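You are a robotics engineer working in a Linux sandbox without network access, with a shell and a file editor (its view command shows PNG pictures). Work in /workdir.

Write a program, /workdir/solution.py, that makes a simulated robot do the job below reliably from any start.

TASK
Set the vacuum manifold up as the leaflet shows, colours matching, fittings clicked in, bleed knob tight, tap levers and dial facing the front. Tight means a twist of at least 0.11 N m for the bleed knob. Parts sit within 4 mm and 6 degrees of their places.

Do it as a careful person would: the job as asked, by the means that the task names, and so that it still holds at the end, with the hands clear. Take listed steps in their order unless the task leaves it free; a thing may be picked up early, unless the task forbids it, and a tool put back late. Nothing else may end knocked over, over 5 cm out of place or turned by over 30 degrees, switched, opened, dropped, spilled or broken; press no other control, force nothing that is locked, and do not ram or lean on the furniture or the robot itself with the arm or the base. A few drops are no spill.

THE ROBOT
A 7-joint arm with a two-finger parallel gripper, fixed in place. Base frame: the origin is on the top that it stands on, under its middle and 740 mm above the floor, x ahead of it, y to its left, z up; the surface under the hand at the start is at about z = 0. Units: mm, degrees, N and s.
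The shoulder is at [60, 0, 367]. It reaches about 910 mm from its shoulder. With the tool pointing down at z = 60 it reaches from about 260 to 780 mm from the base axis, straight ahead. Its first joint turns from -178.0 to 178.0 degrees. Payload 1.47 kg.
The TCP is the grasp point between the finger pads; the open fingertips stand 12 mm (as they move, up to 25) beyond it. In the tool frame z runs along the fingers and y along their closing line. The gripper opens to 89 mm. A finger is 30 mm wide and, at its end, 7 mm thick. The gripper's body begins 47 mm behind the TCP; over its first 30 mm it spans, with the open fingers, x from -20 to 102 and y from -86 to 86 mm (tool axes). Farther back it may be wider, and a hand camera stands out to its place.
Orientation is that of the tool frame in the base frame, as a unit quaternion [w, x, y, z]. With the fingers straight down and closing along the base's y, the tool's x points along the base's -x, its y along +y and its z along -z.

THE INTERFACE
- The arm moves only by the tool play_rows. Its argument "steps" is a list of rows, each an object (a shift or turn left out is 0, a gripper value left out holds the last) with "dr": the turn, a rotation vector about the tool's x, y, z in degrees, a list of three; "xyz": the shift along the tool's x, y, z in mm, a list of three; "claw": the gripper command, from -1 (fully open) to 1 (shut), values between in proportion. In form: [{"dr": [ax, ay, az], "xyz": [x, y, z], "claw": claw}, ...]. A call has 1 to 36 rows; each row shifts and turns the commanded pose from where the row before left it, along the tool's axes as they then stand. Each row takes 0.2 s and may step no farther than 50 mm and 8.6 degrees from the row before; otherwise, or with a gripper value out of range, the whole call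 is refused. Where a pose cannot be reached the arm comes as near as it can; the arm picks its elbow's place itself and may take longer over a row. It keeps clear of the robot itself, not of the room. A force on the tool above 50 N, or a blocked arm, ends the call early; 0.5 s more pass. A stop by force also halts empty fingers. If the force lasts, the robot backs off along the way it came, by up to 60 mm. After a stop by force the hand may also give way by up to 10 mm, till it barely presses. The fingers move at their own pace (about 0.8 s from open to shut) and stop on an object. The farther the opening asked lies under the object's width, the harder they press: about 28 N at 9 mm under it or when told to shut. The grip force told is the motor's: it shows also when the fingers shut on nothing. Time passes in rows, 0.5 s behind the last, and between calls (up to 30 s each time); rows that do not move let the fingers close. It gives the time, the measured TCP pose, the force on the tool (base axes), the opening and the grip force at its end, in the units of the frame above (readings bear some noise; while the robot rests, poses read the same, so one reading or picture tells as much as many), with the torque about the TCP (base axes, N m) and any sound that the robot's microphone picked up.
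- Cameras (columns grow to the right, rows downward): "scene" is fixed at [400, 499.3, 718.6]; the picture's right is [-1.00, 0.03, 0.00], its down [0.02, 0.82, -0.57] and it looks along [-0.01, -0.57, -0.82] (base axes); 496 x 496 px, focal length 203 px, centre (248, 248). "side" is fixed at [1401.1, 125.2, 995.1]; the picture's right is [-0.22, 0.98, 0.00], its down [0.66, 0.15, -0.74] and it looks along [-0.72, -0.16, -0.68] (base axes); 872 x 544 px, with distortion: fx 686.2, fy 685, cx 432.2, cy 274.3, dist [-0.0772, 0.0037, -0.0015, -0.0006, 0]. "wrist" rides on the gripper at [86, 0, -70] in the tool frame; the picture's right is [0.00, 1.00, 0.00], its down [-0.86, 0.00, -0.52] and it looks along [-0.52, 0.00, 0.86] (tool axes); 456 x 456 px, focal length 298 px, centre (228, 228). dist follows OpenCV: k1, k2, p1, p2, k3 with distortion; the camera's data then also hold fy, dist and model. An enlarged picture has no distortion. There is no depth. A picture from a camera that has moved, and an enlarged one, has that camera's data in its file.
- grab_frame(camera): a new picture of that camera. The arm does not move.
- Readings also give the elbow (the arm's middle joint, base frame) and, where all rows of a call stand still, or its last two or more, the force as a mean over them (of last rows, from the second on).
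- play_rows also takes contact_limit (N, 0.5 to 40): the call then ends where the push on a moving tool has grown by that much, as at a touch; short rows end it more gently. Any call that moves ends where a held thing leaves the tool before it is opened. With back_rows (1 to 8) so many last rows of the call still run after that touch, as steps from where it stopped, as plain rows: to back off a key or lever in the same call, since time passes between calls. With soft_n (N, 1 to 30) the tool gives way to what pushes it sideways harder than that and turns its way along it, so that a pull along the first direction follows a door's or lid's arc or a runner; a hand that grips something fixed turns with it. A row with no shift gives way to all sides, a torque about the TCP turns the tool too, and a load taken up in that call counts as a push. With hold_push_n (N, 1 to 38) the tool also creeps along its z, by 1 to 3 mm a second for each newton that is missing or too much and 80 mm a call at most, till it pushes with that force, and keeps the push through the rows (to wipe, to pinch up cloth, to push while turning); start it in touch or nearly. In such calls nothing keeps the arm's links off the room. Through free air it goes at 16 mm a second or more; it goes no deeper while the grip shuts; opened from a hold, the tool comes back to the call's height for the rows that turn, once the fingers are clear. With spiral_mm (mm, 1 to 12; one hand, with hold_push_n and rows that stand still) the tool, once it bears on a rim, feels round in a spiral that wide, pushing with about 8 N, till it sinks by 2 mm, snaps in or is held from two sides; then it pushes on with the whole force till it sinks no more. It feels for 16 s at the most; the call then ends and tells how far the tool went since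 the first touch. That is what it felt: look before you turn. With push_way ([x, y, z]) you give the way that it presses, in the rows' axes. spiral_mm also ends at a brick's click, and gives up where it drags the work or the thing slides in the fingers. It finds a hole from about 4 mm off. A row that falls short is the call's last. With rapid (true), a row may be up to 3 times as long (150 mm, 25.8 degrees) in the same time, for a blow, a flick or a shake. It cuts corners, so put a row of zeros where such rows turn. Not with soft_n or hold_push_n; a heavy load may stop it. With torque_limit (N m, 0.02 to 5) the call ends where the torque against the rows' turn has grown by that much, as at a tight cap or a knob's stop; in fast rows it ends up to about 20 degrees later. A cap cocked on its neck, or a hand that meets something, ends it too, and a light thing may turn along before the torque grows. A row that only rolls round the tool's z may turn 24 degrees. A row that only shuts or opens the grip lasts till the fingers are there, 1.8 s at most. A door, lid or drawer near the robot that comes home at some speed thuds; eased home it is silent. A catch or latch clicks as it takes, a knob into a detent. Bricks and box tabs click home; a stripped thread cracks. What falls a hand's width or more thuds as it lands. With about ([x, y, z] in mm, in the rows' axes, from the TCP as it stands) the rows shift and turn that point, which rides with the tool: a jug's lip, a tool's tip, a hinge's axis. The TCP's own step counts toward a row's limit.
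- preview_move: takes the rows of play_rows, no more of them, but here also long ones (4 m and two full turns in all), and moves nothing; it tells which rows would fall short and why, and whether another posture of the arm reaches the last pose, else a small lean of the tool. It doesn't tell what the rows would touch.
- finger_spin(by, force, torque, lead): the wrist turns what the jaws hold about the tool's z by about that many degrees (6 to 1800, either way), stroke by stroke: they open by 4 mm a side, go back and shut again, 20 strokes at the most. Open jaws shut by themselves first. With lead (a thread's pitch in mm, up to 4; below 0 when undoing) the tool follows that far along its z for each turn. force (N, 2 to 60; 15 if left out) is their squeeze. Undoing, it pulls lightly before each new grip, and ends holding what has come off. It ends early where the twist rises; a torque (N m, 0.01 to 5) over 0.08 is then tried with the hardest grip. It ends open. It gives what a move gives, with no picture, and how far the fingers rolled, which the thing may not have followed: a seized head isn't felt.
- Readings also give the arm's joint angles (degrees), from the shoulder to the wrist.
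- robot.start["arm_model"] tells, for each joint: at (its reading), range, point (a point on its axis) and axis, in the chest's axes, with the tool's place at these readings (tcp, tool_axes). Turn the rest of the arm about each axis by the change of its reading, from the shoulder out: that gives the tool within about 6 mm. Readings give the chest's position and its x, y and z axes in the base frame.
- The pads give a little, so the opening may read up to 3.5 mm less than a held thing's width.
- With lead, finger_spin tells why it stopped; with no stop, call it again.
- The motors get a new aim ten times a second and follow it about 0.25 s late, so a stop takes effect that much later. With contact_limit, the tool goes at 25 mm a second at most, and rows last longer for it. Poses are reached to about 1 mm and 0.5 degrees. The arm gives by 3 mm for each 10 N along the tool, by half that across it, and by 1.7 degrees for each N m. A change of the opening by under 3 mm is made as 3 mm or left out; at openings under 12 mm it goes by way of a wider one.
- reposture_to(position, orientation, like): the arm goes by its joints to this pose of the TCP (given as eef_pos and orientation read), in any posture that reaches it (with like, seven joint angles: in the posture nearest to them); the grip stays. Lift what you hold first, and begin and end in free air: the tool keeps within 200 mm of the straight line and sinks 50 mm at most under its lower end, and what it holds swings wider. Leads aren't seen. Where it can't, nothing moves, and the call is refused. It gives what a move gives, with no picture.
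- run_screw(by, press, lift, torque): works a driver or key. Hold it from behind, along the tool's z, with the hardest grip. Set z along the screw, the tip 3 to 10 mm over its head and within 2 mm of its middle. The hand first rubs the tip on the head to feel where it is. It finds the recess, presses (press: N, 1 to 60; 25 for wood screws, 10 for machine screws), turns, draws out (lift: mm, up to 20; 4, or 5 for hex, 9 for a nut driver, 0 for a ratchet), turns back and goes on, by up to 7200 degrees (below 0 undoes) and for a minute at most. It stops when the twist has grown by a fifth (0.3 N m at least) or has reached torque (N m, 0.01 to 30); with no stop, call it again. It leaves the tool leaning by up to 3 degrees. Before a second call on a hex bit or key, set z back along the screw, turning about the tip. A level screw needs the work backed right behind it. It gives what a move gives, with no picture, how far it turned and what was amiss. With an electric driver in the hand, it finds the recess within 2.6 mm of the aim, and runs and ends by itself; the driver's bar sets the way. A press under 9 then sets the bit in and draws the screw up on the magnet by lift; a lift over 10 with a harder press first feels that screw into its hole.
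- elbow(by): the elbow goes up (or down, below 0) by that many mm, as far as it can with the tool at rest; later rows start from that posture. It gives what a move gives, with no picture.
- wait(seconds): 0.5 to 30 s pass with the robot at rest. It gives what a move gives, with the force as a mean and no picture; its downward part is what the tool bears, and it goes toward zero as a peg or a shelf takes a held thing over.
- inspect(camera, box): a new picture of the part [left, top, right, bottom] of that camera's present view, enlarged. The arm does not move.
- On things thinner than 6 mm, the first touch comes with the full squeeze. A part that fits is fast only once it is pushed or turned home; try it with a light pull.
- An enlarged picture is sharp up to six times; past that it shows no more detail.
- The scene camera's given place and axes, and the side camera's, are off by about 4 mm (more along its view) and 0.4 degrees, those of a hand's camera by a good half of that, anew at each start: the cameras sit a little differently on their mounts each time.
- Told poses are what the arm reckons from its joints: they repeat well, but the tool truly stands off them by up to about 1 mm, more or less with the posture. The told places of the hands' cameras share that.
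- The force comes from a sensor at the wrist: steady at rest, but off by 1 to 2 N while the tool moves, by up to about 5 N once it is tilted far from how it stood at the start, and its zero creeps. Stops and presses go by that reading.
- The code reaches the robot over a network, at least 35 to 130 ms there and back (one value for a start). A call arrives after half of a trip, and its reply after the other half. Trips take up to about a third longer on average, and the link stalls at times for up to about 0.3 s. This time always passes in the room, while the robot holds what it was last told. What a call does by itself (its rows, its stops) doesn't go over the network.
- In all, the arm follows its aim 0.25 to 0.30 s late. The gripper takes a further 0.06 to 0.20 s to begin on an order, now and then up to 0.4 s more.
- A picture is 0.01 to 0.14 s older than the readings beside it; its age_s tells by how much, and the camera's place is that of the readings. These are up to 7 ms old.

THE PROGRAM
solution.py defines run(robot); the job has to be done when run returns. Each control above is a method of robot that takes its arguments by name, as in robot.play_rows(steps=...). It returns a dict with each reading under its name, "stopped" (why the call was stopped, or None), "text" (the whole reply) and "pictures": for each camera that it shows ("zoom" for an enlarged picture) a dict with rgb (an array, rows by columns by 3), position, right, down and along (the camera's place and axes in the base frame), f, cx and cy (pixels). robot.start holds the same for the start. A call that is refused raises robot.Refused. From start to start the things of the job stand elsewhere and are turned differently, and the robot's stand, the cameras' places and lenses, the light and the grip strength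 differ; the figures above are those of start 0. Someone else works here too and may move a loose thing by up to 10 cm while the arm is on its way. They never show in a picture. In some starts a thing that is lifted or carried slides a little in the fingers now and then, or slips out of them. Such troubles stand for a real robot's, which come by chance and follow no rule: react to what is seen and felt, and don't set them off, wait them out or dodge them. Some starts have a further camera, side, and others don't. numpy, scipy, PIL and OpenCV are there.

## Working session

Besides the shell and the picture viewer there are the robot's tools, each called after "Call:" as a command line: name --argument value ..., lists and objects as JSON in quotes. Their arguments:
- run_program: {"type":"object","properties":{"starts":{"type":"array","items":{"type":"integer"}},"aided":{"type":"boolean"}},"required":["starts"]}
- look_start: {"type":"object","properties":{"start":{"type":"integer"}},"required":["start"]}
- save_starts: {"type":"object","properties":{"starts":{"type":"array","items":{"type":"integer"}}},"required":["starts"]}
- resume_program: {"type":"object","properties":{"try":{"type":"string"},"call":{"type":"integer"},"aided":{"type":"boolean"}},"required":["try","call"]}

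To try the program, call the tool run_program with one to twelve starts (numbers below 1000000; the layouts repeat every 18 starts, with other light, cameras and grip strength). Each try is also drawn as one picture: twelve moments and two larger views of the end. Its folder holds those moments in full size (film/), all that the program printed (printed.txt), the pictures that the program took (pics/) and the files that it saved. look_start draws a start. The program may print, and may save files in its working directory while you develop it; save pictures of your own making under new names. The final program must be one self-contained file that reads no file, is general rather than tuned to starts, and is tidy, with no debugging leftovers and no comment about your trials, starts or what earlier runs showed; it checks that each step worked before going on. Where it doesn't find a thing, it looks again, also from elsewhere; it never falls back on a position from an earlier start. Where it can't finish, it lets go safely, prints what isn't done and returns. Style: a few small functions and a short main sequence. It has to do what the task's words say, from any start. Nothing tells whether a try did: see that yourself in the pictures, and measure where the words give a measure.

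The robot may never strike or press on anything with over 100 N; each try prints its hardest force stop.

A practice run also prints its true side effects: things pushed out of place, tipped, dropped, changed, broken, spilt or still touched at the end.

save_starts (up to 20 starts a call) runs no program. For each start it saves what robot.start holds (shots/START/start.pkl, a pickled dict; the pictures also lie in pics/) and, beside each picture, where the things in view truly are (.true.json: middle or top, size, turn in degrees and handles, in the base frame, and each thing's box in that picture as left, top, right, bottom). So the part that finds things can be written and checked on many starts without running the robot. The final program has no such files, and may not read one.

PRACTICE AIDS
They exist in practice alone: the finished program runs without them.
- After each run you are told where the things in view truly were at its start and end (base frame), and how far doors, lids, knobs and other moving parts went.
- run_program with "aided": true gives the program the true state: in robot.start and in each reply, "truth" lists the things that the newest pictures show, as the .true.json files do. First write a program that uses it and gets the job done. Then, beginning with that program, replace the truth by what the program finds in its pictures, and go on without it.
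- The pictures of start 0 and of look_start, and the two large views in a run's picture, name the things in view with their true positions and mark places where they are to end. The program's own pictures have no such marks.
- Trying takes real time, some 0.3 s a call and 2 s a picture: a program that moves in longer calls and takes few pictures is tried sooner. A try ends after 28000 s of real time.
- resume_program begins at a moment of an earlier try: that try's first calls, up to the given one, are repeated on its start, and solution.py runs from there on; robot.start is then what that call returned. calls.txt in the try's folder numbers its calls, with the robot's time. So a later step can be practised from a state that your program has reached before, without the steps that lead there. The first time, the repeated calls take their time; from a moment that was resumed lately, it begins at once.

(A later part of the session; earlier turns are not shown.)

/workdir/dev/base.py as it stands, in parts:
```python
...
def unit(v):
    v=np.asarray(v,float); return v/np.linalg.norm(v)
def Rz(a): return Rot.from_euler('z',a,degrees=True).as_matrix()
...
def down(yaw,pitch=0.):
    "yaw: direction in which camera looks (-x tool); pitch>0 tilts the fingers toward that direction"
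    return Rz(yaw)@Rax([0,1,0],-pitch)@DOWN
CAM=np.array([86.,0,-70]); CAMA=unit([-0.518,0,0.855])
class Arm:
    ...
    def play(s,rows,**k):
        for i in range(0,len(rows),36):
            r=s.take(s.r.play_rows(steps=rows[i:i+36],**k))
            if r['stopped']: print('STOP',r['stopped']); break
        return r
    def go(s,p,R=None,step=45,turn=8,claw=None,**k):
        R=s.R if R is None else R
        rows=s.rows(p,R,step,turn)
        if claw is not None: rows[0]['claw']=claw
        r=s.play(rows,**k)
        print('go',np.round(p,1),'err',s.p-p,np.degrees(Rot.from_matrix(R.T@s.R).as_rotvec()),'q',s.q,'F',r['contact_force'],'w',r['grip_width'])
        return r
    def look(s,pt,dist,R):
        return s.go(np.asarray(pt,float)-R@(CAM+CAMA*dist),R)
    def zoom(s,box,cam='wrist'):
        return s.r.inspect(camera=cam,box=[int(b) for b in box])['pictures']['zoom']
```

View /workdir/runs/003_start0/pics/005_zoom.png

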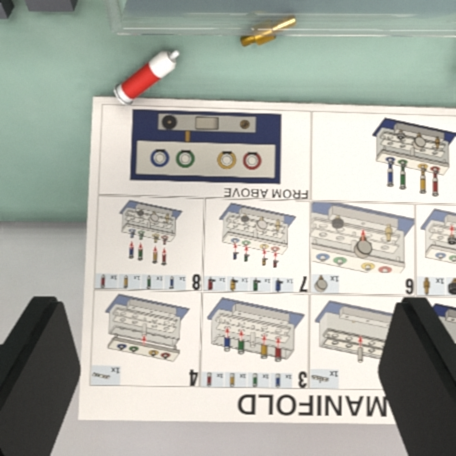

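```bash
cd /workdir; cat > dev/mont.py <<'E'
import sys
from PIL import Image, ImageDraw
def mont(files,out,cols=3,size=None,label=True):
    ims=[Image.open(f).convert('RGB') if isinstance(f,str) else Image.fromarray(f) for f in files]
    if size: ims=[i.resize((size,int(i.height*size/i.width)),Image.LANCZOS) for i in ims]
    w=max(i.width for i in ims); h=max(i.height for i in ims)
    rows=(len(ims)+cols-1)//cols
    M=Image.new('RGB',(w*min(cols,len(ims)),h*rows))
    for k,i in enumerate(ims):
        if label:
            d=ImageDraw.Draw(i); t=files[k].split('/')[-1] if isinstance(files[k],str) else str(k); d.rectangle([0,0,7*len(t),12],fill=(0,0,0)); d.text((2,0),t,fill=(255,255,0))
        M.paste(i,((k%cols)*w,(k//cols)*h))
    M.save(out)
if __name__=='__main__':
    mont(sys.argv[4:],sys.argv[1],int(sys.argv[2]),int(sys.argv[3]) or None)
E
python3 dev/mont.py /tmp/m.png 3 0 runs/003_start0/pics/0{06,07,08,09,10,11,12,13}_zoom.png
```

```text
(no output)
```

View /tmp/m.png

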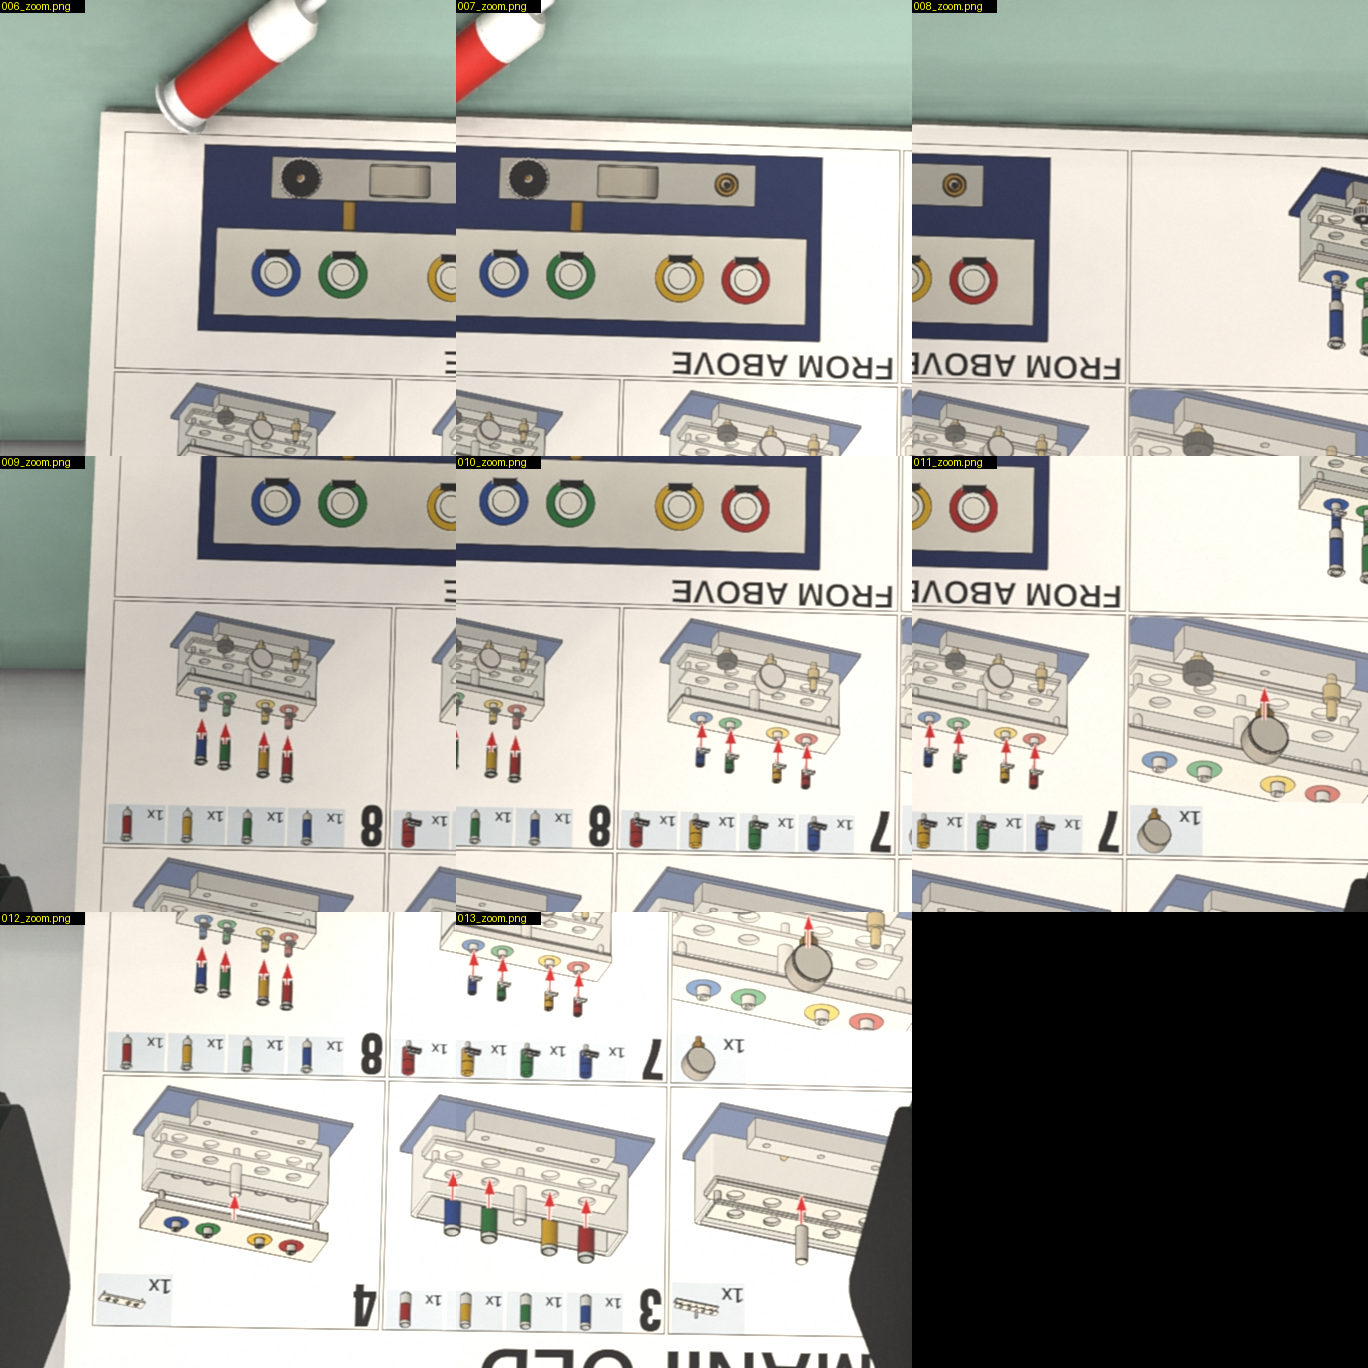

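```bash
cd /workdir; cat >> dev/base.py <<'E'
def proj(pic,P):
    d=np.asarray(P,float)-pic['position']; z=d@pic['along']
    return np.stack([pic['cx']+pic['f']*(d@pic['right'])/z,pic['cy']+pic['f']*(d@pic['down'])/z],-1)
def ray(pic,uv):
    uv=np.asarray(uv,float)
    return np.asarray(pic['along'])+((uv[...,:1]-pic['cx'])*pic['right']+(uv[...,1:]-pic['cy'])*pic['down'])/pic['f']
def onz(pic,uv,z):
    d=ray(pic,uv); return pic['position']+d*((z-pic['position'][2])/d[...,2:])
def zoom_at(a,P,size):
    "zoom the wrist camera on P, size mm wide"
    c=a.p+a.R@CAM; pic=dict(position=c,right=a.R@[0,1,0],down=a.R@[-0.855,0,-0.518],along=a.R@CAMA,f=298,cx=228,cy=228)
    u,v=proj(pic,P); h=max(38,298*size/2/((np.asarray(P)-c)@pic['along']))
    h=min(h,228);u=np.clip(u,h,456-h); v=np.clip(v,h,456-h)
    return a.zoom([u-h,v-h,u+h,v+h])
E
cat dev/base.py > solution.py; cat >> solution.py <<'E'
def run(robot):
    a=Arm(robot)
    r=a.go([453,0,330],down(-90,0))
    r=a.look([540,-440,110],340,down(-90,25))
    robot.grab_frame(camera='wrist')
    for y in (195,265):
      for x in (95,185,275,365):
        a.zoom([x-48,y-48,x+48,y+48])
    a.zoom([200,70,400,170]);a.zoom([260,80,350,170])
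    R=down(-90,-20)
    for P,s in [([470,-200,20],300),([678,-222,20],280),([770,-81,30],280),([263,-200,20],300),([347,54,11],90),([481,-308,8],70),([378,-349,9],100),([263,-215,28],60),([441,-41,30],80),([360,-100,20],80)]:
        a.look(np.array(P),300,R); zoom_at(a,P,s)
E
```

```text
(no output)
```

Call:
run_program --starts '[0]'

```text
start 0: the program ran to its end; ended at 31 s after 33 calls; force stops 0; side effects: none; picture: runs/004_start0/film.png
truly, at the start (base frame, mm): vial carrier middle [770.0, -81.0, 38.0], turned -94.0 degrees; manifold lid middle [678.0, -222.0, 22.0], turned -88.0 degrees; red vial middle [441.0, -41.0, 30.0], turned -175.0 degrees; yellow vial middle [477.0, 23.0, 30.0], turned -148.0 degrees; green vial middle [98.0, -160.0, 30.0], turned 165.0 degrees; blue vial middle [317.0, -25.0, 30.0], turned -172.0 degrees; red tap middle [263.0, -267.0, 28.0], turned 180.0 degrees; red cartridge middle [378.0, -349.0, 9.0], turned 39.0 degrees; yellow tap middle [263.0, -215.0, 28.0], turned 180.0 degrees; yellow cartridge middle [191.0, -353.0, 9.0], turned 19.0 degrees; green tap middle [263.0, -163.0, 28.0], turned 180.0 degrees; green cartridge middle [134.0, -255.0, 9.0], turned -128.0 degrees; blue tap middle [264.0, -111.0, 28.0], turned 180.0 degrees; blue cartridge middle [197.0, -53.0, 9.0], turned 124.0 degrees; brass hose nipple middle [481.0, -308.0, 8.0], turned 115.0 degrees; small dial gauge middle [347.0, 54.0, 11.0], turned 104.0 degrees
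truly, at the end (base frame, mm): vial carrier middle [770.0, -81.0, 38.0], turned -94.0 degrees; manifold lid middle [678.0, -222.0, 22.0], turned -88.0 degrees; red vial middle [441.0, -41.0, 30.0], turned -175.0 degrees; yellow vial middle [477.0, 23.0, 30.0], turned -148.0 degrees; green vial middle [98.0, -160.0, 30.0], turned 165.0 degrees; blue vial middle [317.0, -25.0, 30.0], turned -172.0 degrees; red tap middle [263.0, -267.0, 28.0], turned 180.0 degrees; red cartridge middle [378.0, -349.0, 9.0], turned 39.0 degrees; yellow tap middle [263.0, -215.0, 28.0], turned 180.0 degrees; yellow cartridge middle [191.0, -353.0, 9.0], turned 19.0 degrees; green tap middle [263.0, -163.0, 28.0], turned 180.0 degrees; green cartridge middle [134.0, -255.0, 9.0], turned -128.0 degrees; blue tap middle [264.0, -111.0, 28.0], turned 180.0 degrees; blue cartridge middle [197.0, -53.0, 9.0], turned 124.0 degrees; brass hose nipple middle [481.0, -308.0, 8.0], turned 115.0 degrees; small dial gauge middle [347.0, 54.0, 11.0], turned 104.0 degrees
go [453   0 330] err [-0.4 -0.6 -0.5] [-0.24 -0.08  0.  ] q [ 58.7 -25.5 -52.2 131.1 -21.9  66.6 -71.6] F [0.1, 0.2, 0.0] w 88.8
go [ 540. -265.  272.] err [-0.2   0.06 -0.3 ] [0.25 0.09 0.03] q [  36.6   25.3  -63.6  116.1   -0.8   42.2 -112. ] F [-0.9, -0.7, 0.8] w 88.8
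go [ 470.  -198.6  219.1] err [1.1  0.85 0.12] [-0.18 -0.04 -0.36] q [  10.    19.   -46.5  117.4   32.8   66.1 -144.8] F [1.1, -0.3, 0.0] w 88.8
go [ 678.  -220.6  219.1] err [-0.1  -0.85 -1.28] [ 0.33 -0.13 -0.02] q [ -10.5   57.6  -33.    53.5   43.9   88.3 -129.7] F [1.1, -0.5, -0.1] w 88.8
go [770.  -79.6 229.1] err [-19.3  -26.55  -1.98] [ 0.04 -0.21  0.25] q [ -11.2   73.3  -26.1   20.    43.6   95.3 -109. ] F [0.9, -0.2, -0.1] w 88.8
go [ 263.  -198.6  219.1] err [ 0.6  -0.15 -1.18] [-0.07 -0.05 -0.09] q [  -1.4  -21.8  -51.3  149.7   -4.3   59.7 -135.8] F [0.7, -0.1, -0.4] w 88.8
go [347.   55.4 210.1] err [ 0.7  -0.05  2.42] [ 0.01  0.19 -0.08] q [  20.8  -25.9  -23.2  162.6   15.3   42.7 -101.7] F [0.9, -0.3, -0.5] w 88.8
go [ 481.  -306.6  207.1] err [-1.3   0.45 -1.48] [-0.07  0.03  0.4 ] q [  -8.8   34.2  -41.    98.3   36.5   74.9 -153.1] F [0.8, -0.1, -0.3] w 88.8
go [ 378.  -347.6  208.1] err [ 0.5  -1.35 -0.08] [ 0.09  0.11 -0.07] q [ -12.    29.   -47.2  107.5   32.5   73.9 -164.1] F [0.8, 0.0, -0.4] w 88.8
go [ 263.  -213.6  227.1] err [-1.2   0.05 -0.28] [-0.15 -0.13 -0.11] q [  -3.3  -20.   -50.7  147.    -3.    61.6 -138.5] F [0.6, 0.0, -0.2] w 88.8
go [441.  -39.6 229.1] err [-0.2  -1.25 -0.78] [-0.07  0.11 -0.09] q [  18.2   -4.8  -33.5  139.5   21.5   51.9 -119.6] F [0.7, -0.1, -0.4] w 88.8
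go [360.  -98.6 219.1] err [1.   1.15 0.92] [ 0.01  0.03 -0.08] q [   9.4  -16.2  -38.   149.7   10.    52.8 -123.5] F [0.7, -0.2, -0.4] w 88.8
```

```bash
cd /workdir; f=(runs/004_start0/pics/*zoom.png); echo ${#f[@]}; python3 dev/mont.py /tmp/m.png 4 400 ${f[@]:0:10}; python3 -c "
from PIL import Image
Image.open('/tmp/m.png').rotate(180).save('/tmp/m.png')"; python3 dev/mont.py /tmp/m2.png 4 400 ${f[@]:10}
```

```text
20
```

View /tmp/m.png

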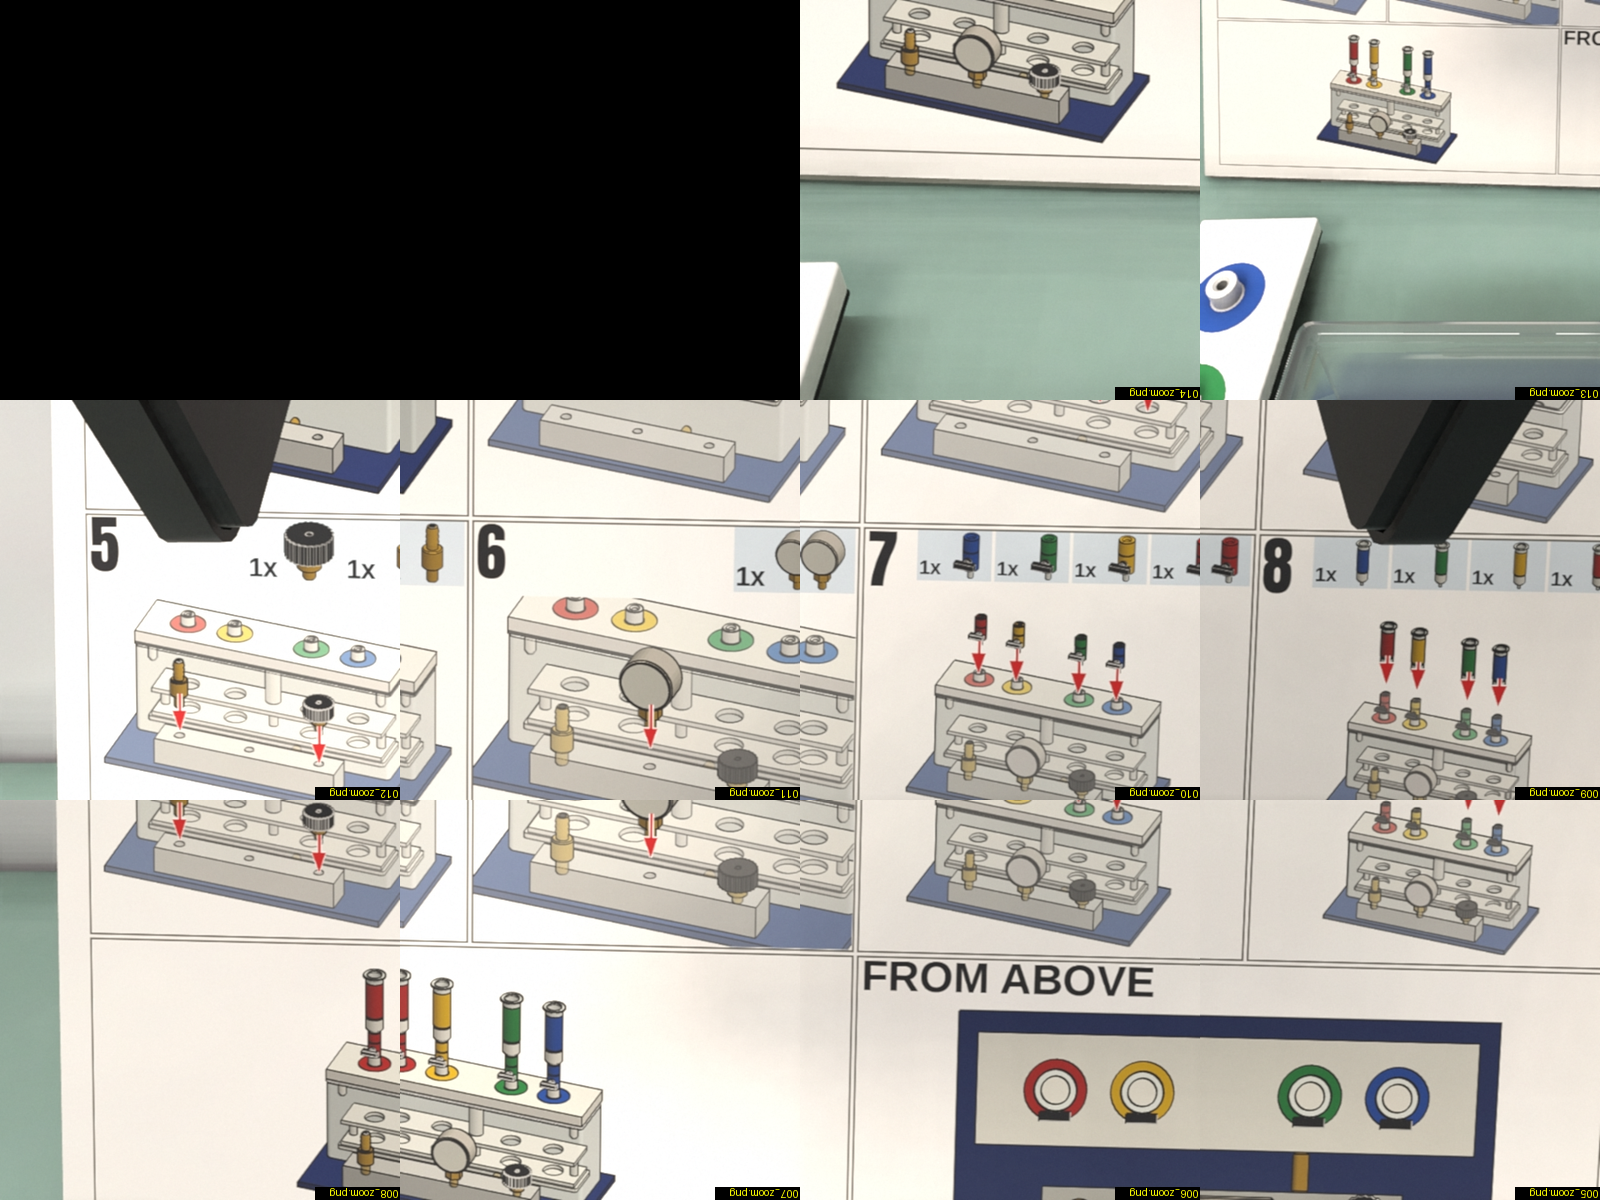

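View /tmp/m2.png

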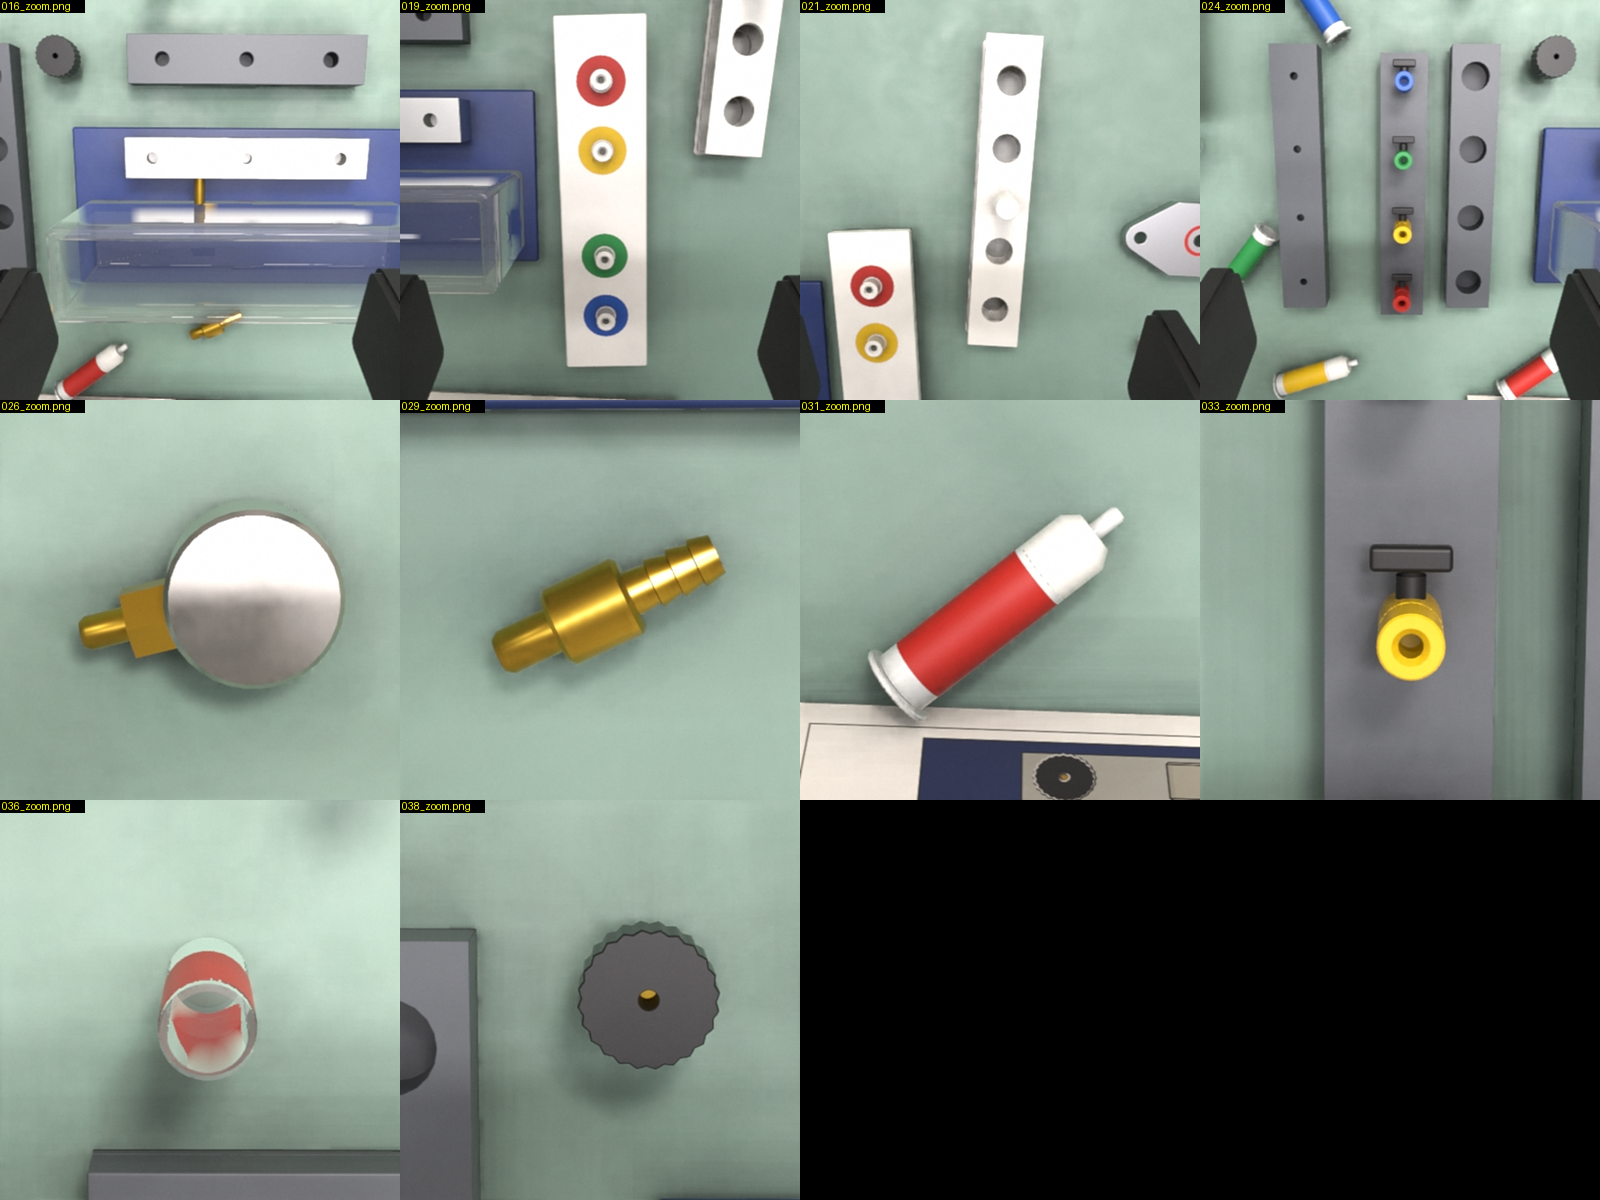

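```bash
cd /workdir; cat > /tmp/a.py <<'E'
import sys,pickle,json,numpy as np,cv2
sys.path.insert(0,'dev')
from mont import mont
ims=[]
for s in range(18):
    d=pickle.load(open(f'shots/{s}/start.pkl','rb'))
    T=json.load(open(f'shots/{s}/pics/000_side.true.json'))['things']
    b=np.array([t['box'] for t in T if 'box' in t]); l,t=b[:,:2].min(0)-20; r,bt=b[:,2:].max(0)+20
    im=d['pictures']['side']['rgb'][max(0,t):bt,max(0,l):r]
    k=min(640/im.shape[1],480/im.shape[0]); ims.append(cv2.resize(im,None,fx=k,fy=k,interpolation=cv2.INTER_CUBIC))
mont(ims[:9],'/tmp/m.png',3); mont(ims[9:],'/tmp/m2.png',3)
E
python3 /tmp/a.py
```

```text
(no output)
```

View /tmp/m.png

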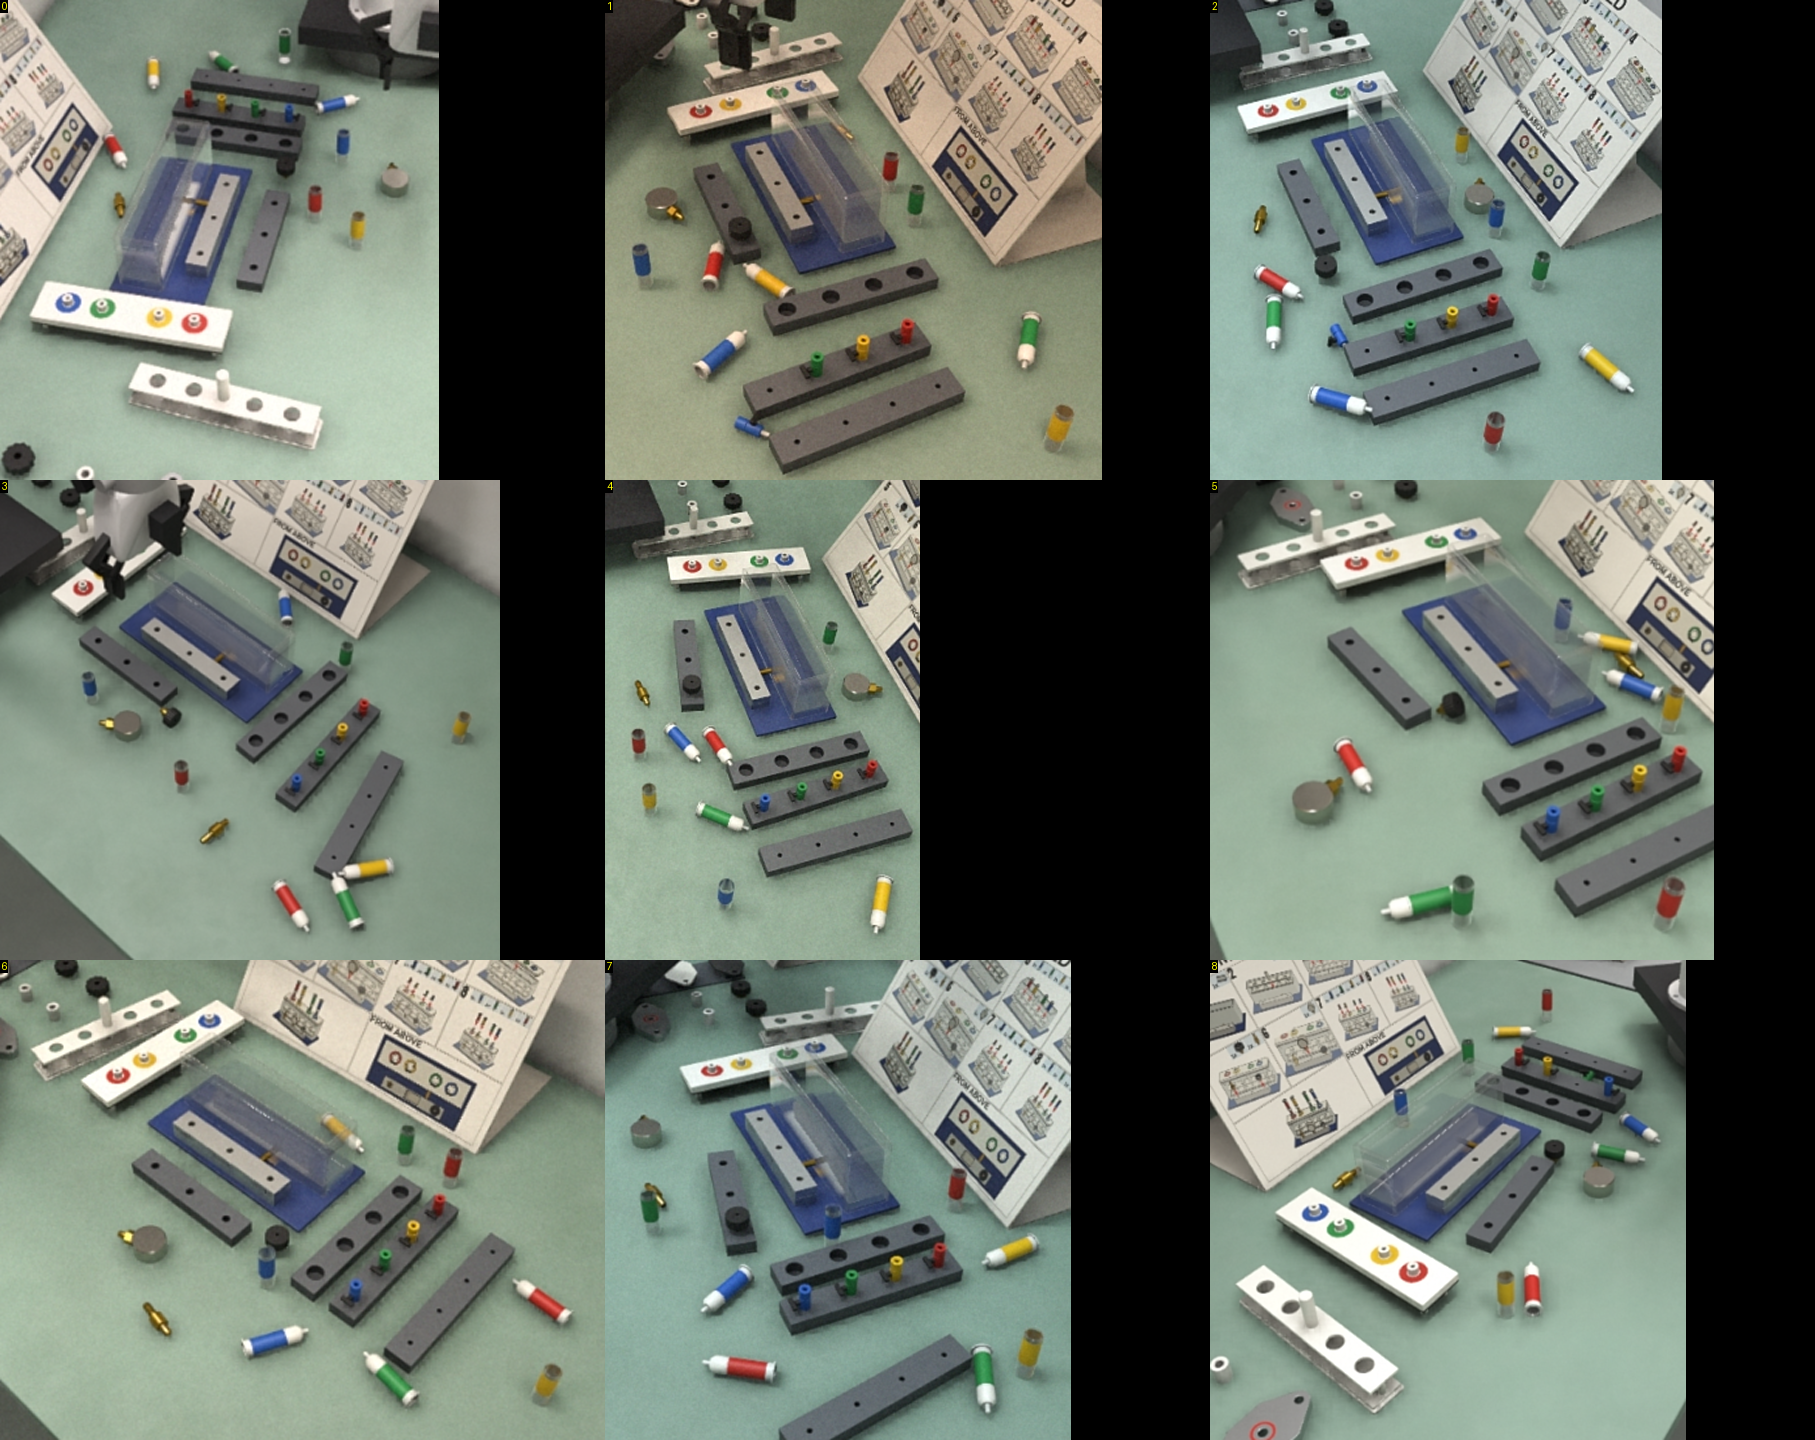

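View /tmp/m2.png

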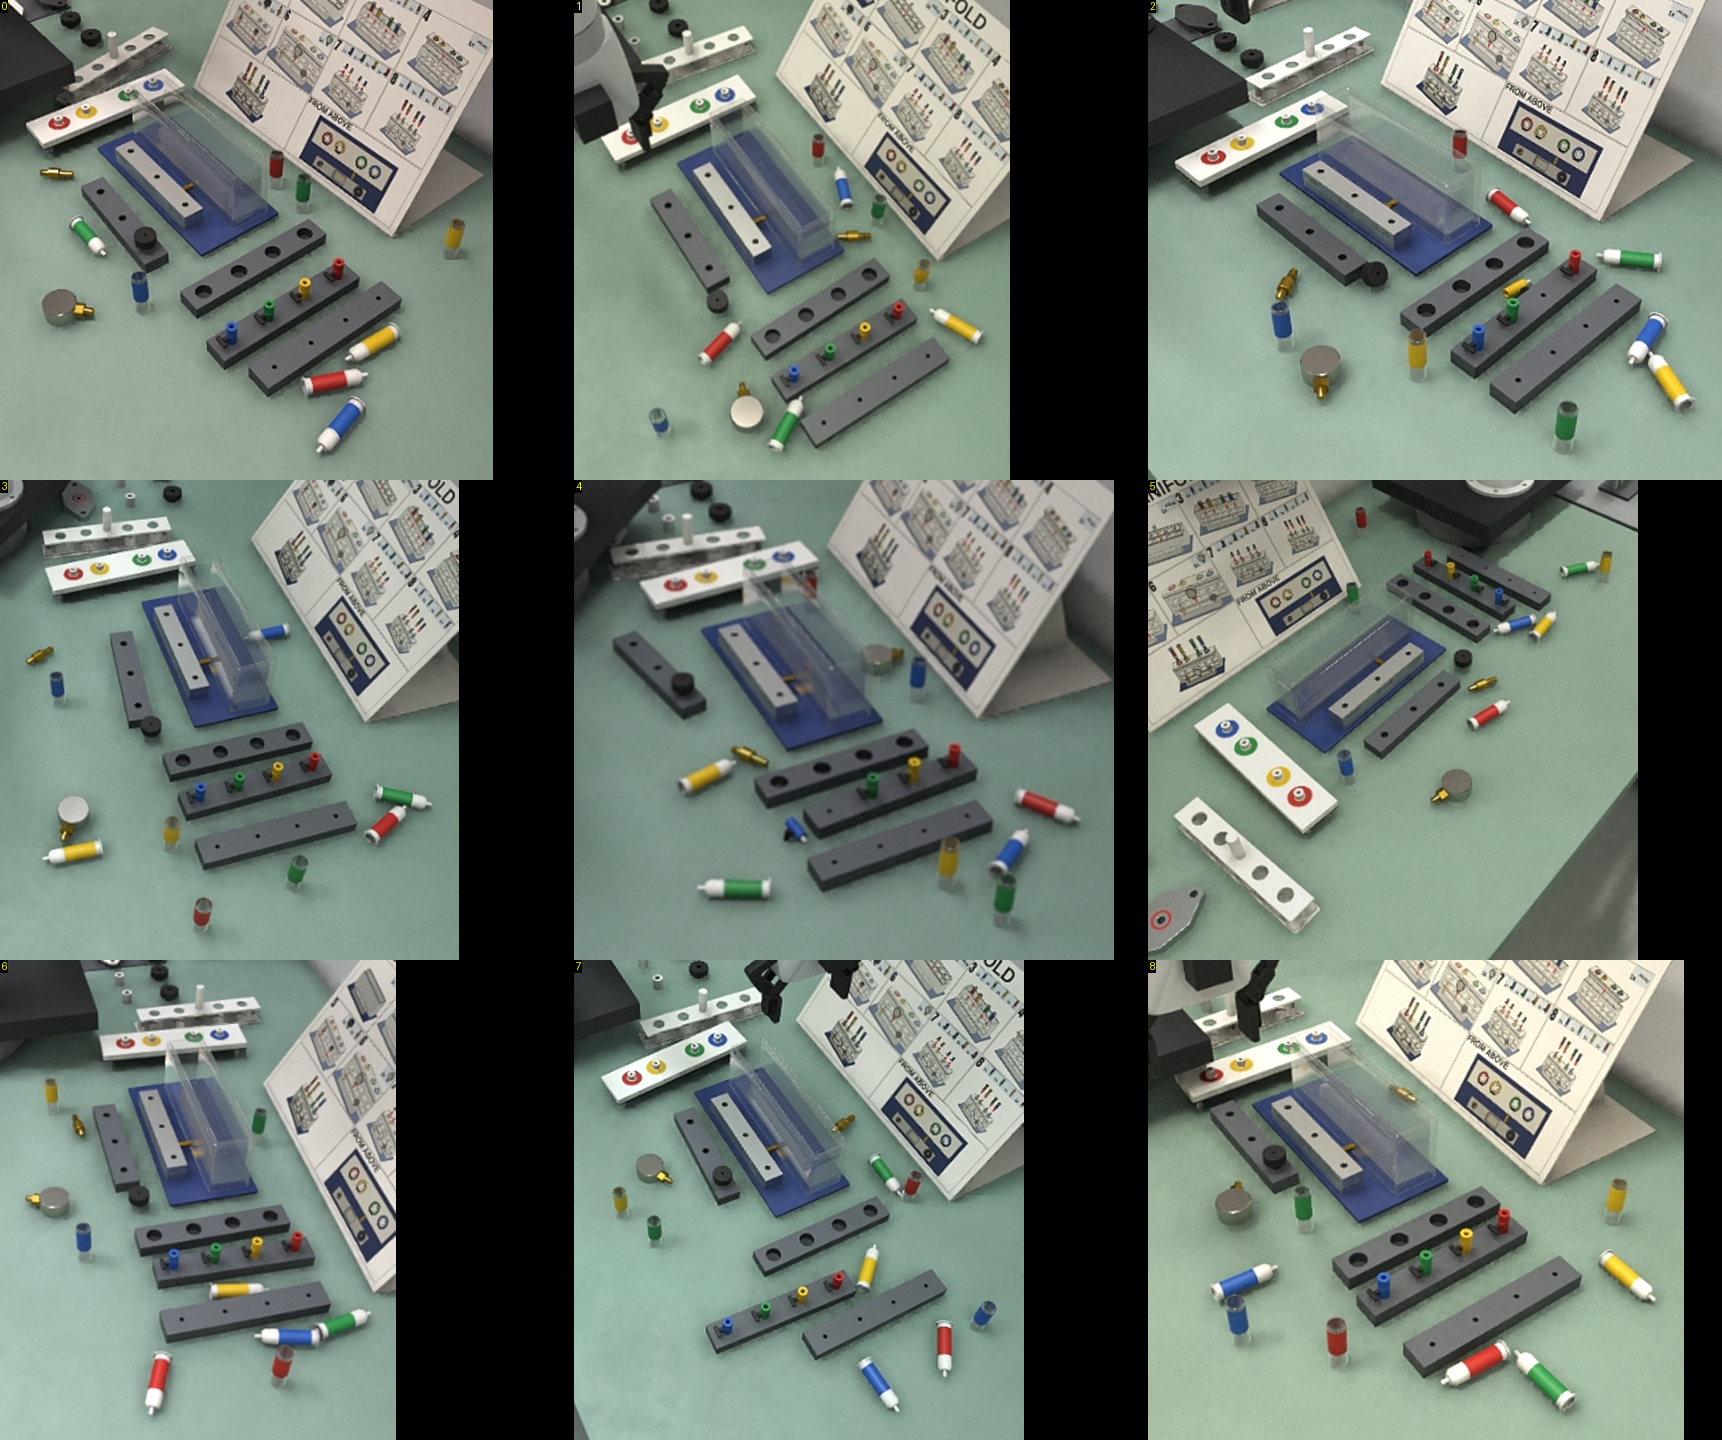

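```bash
cd /workdir
cat dev/base.py > solution.py; cat >> solution.py <<'E'
def zs(a,P,size,cam='side'):
    pic=a.r.start['pictures'][cam]; u,v=proj(pic,P); h=pic['f']*size/2/((np.asarray(P)-pic['position'])@pic['along'])
    return a.zoom([u-h,v-h,u+h,v+h],cam)
def run(robot):
    a=Arm(robot)
    t=time.time()
    for i in range(4):
        r=a.play([{'xyz':[0,0,0]}]); print(r['eef_pos'],r['orientation'])
    for d in [0.3,0.3,0.3,-0.3,-0.3,1,1,-1,-1,5,-5,5,-5]:
        p=a.p.copy(); r=a.play([{'xyz':[d,0,0]}]); print(d,a.p-p,r['orientation'],r['t'])
    for d in [20,-20,20,-20]:
        p=a.p.copy(); r=a.play([{'xyz':[d,0,0]}]); print(d,a.p-p,r['orientation'],r['t'])
        p=a.p.copy(); r=a.play([{'xyz':[0,0,0]}]); print(0,a.p-p,r['orientation'],r['t'])
    print('time',time.time()-t)
    pic=robot.start['pictures']['side']
    P=np.array([720.,-20,330])
    v=unit(P-pic['position']); y=unit(np.cross(v,[0,0,1])); z=np.cross(v,y); z*=-np.sign(z[2])
    R=np.stack([v,np.cross(z,v),z],1)
    print(R)
    print(robot.preview_move(steps=a.rows(P,R,400,90))['text'])
    a.go(P,R)
    for c in [-1,-0.5,0,0.3,0.5,0.7,0.8,1]:
        r=a.play([{'claw':c}]); print(c,r['grip_width'],r['grasp_force'],r['t'],r['eef_pos'],r['orientation'])
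        if c in(-1,0,0.5,1):
            zs(a,a.p-a.R[:,2]*60,220); robot.grab_frame(camera='wrist')
    r=a.play([{'claw':0.5}])
    a.go(P,R@Rz(90)); print(a.last['text'])
    zs(a,a.p-a.R[:,2]*60,260)
    zs(a,a.p-a.R[:,2]*160,500)
    zs(a,[50,0,50],500);zs(a,[0,0,100],600,'scene')
    print('time',time.time()-t)
E
```

```text
(no output)
```

Call:
run_program --starts '[0]'

```text
start 0: the program crashed; ended at 39 s after 47 calls; force stops 0; side effects: none; picture: runs/005_start0/film.png
truly, at the start (base frame, mm): vial carrier middle [770.0, -81.0, 38.0], turned -94.0 degrees; manifold lid middle [678.0, -222.0, 22.0], turned -88.0 degrees; red vial middle [441.0, -41.0, 30.0], turned -175.0 degrees; yellow vial middle [477.0, 23.0, 30.0], turned -148.0 degrees; green vial middle [98.0, -160.0, 30.0], turned 165.0 degrees; blue vial middle [317.0, -25.0, 30.0], turned -172.0 degrees; red tap middle [263.0, -267.0, 28.0], turned 180.0 degrees; red cartridge middle [378.0, -349.0, 9.0], turned 39.0 degrees; yellow tap middle [263.0, -215.0, 28.0], turned 180.0 degrees; yellow cartridge middle [191.0, -353.0, 9.0], turned 19.0 degrees; green tap middle [263.0, -163.0, 28.0], turned 180.0 degrees; green cartridge middle [134.0, -255.0, 9.0], turned -128.0 degrees; blue tap middle [264.0, -111.0, 28.0], turned 180.0 degrees; blue cartridge middle [197.0, -53.0, 9.0], turned 124.0 degrees; brass hose nipple middle [481.0, -308.0, 8.0], turned 115.0 degrees; small dial gauge middle [347.0, 54.0, 11.0], turned 104.0 degrees
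truly, at the end (base frame, mm): vial carrier middle [770.0, -81.0, 38.0], turned -94.0 degrees; manifold lid middle [678.0, -222.0, 22.0], turned -88.0 degrees; red vial middle [441.0, -41.0, 30.0], turned -175.0 degrees; yellow vial middle [477.0, 23.0, 30.0], turned -148.0 degrees; green vial middle [98.0, -160.0, 30.0], turned 165.0 degrees; blue vial middle [317.0, -25.0, 30.0], turned -172.0 degrees; red tap middle [263.0, -267.0, 28.0], turned 180.0 degrees; red cartridge middle [378.0, -349.0, 9.0], turned 39.0 degrees; yellow tap middle [263.0, -215.0, 28.0], turned 180.0 degrees; yellow cartridge middle [191.0, -353.0, 9.0], turned 19.0 degrees; green tap middle [263.0, -163.0, 28.0], turned 180.0 degrees; green cartridge middle [134.0, -255.0, 9.0], turned -128.0 degrees; blue tap middle [264.0, -111.0, 28.0], turned 180.0 degrees; blue cartridge middle [197.0, -53.0, 9.0], turned 124.0 degrees; brass hose nipple middle [481.0, -308.0, 8.0], turned 115.0 degrees; small dial gauge middle [347.0, 54.0, 11.0], turned 104.0 degrees
 0.0, 1.0, 0.0] 17.2
0 [-0.4  0.3 -0.1] [0.0, 0.0, 1.0, 0.001] 18.1
20 [-19.6   0.8  -0.4] [0.002, 0.0, 1.0, 0.001] 19.0
0 [-0.2 -1.  -0.1] [0.0, 0.0, 1.0, 0.001] 19.8
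-20 [19.9  0.8  0.6] [0.0, -0.001, 1.0, 0.0] 20.7
0 [-0.2 -0.1 -0.4] [0.0, 0.0, 1.0, 0.001] 21.6
time 9.561340570449829
[[-0.71 -0.21  0.68]
 [-0.15  0.98  0.14]
 [-0.69  0.   -0.72]]
every row is in reach
go [720. -20. 330.] err [0.2 0.5 0.7] [ 0.17  0.17 -0.14] q [ 114.8  -38.9 -112.7  110.2  -61.6   18.1 -155.2] F [0.1, 0.3, 0.3] w 88.8
-1 88.8 0.1 24.8 [720.0, -19.8, 329.6] [0.37, -0.096, 0.923, 0.036]
-0.5 66.8 0.0 26.4 [719.9, -19.7, 329.5] [0.37, -0.096, 0.923, 0.036]
0 44.8 0.0 27.7 [720.0, -19.9, 329.5] [0.369, -0.1, 0.923, 0.038]
0.3 30.8 0.1 29.2 [720.0, -19.9, 329.4] [0.369, -0.1, 0.923, 0.038]
0.5 22.0 0.0 30.3 [720.0, -19.9, 329.4] [0.369, -0.1, 0.923, 0.038]
0.7 12.8 0.0 31.7 [720.0, -19.9, 329.4] [0.369, -0.1, 0.923, 0.038]
0.8 8.0 0.0 33.0 [720.0, -19.9, 329.4] [0.369, -0.1, 0.923, 0.038]
1 0.0 22.4 34.0 [720.0, -19.9, 329.4] [0.369, -0.1, 0.923, 0.038]
go [720. -20. 330.] err [ 0.3  0.  -0.5] [-0.27  0.2   0.48] q [ 124.3  -28.4 -125.8  113.7  -34.8    8.7  -82.7] F [0.2, 0.0, 0.2] w 22.0
t: 38.9
eef_pos: [720.3, -20.0, 329.5]
orientation: [0.233, 0.586, 0.719, 0.293]
contact_force: [0.2, 0.0, 0.2]
moment: [0.01, 0.06, 0.0]
grip_width: 22.0
grasp_force: 0.0
joint angles: [124.3, -28.4, -125.8, 113.7, -34.8, 8.7, -82.7]
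elbow: [189.1, -113.8, 609.9]
joints allow a turn about the tool's z of: [310.0, -110.0]
chest position: [-0.1, 0.0, 367.0]
chest axes: [[1.0, 0.0, 0.0], [0.0, 1.0, 0.0], [0.0, 0.0, 1.0]]
Traceback (most recent call last):
  File "solution.py", line 85, in run
    zs(a,a.p-a.R[:,2]*160,500)
    ~~^^^^^^^^^^^^^^^^^^^^^^^^
  File "solution.py", line 59, in zs
    return a.zoom([u-h,v-h,u+h,v+h],cam)
           ~~~~~~^^^^^^^^^^^^^^^^^^^^^^^
  File "solution.py", line 42, in zoom
    return s.r.inspect(camera=cam,box=[int(b) for b in box])['pictures']['zoom']
           ~~~~~~~~~~~^^^^^^^^^^^^^^^^^^^^^^^^^^^^^^^^^^^^^^
Refused: -1 is not a number from 0 to 544
```

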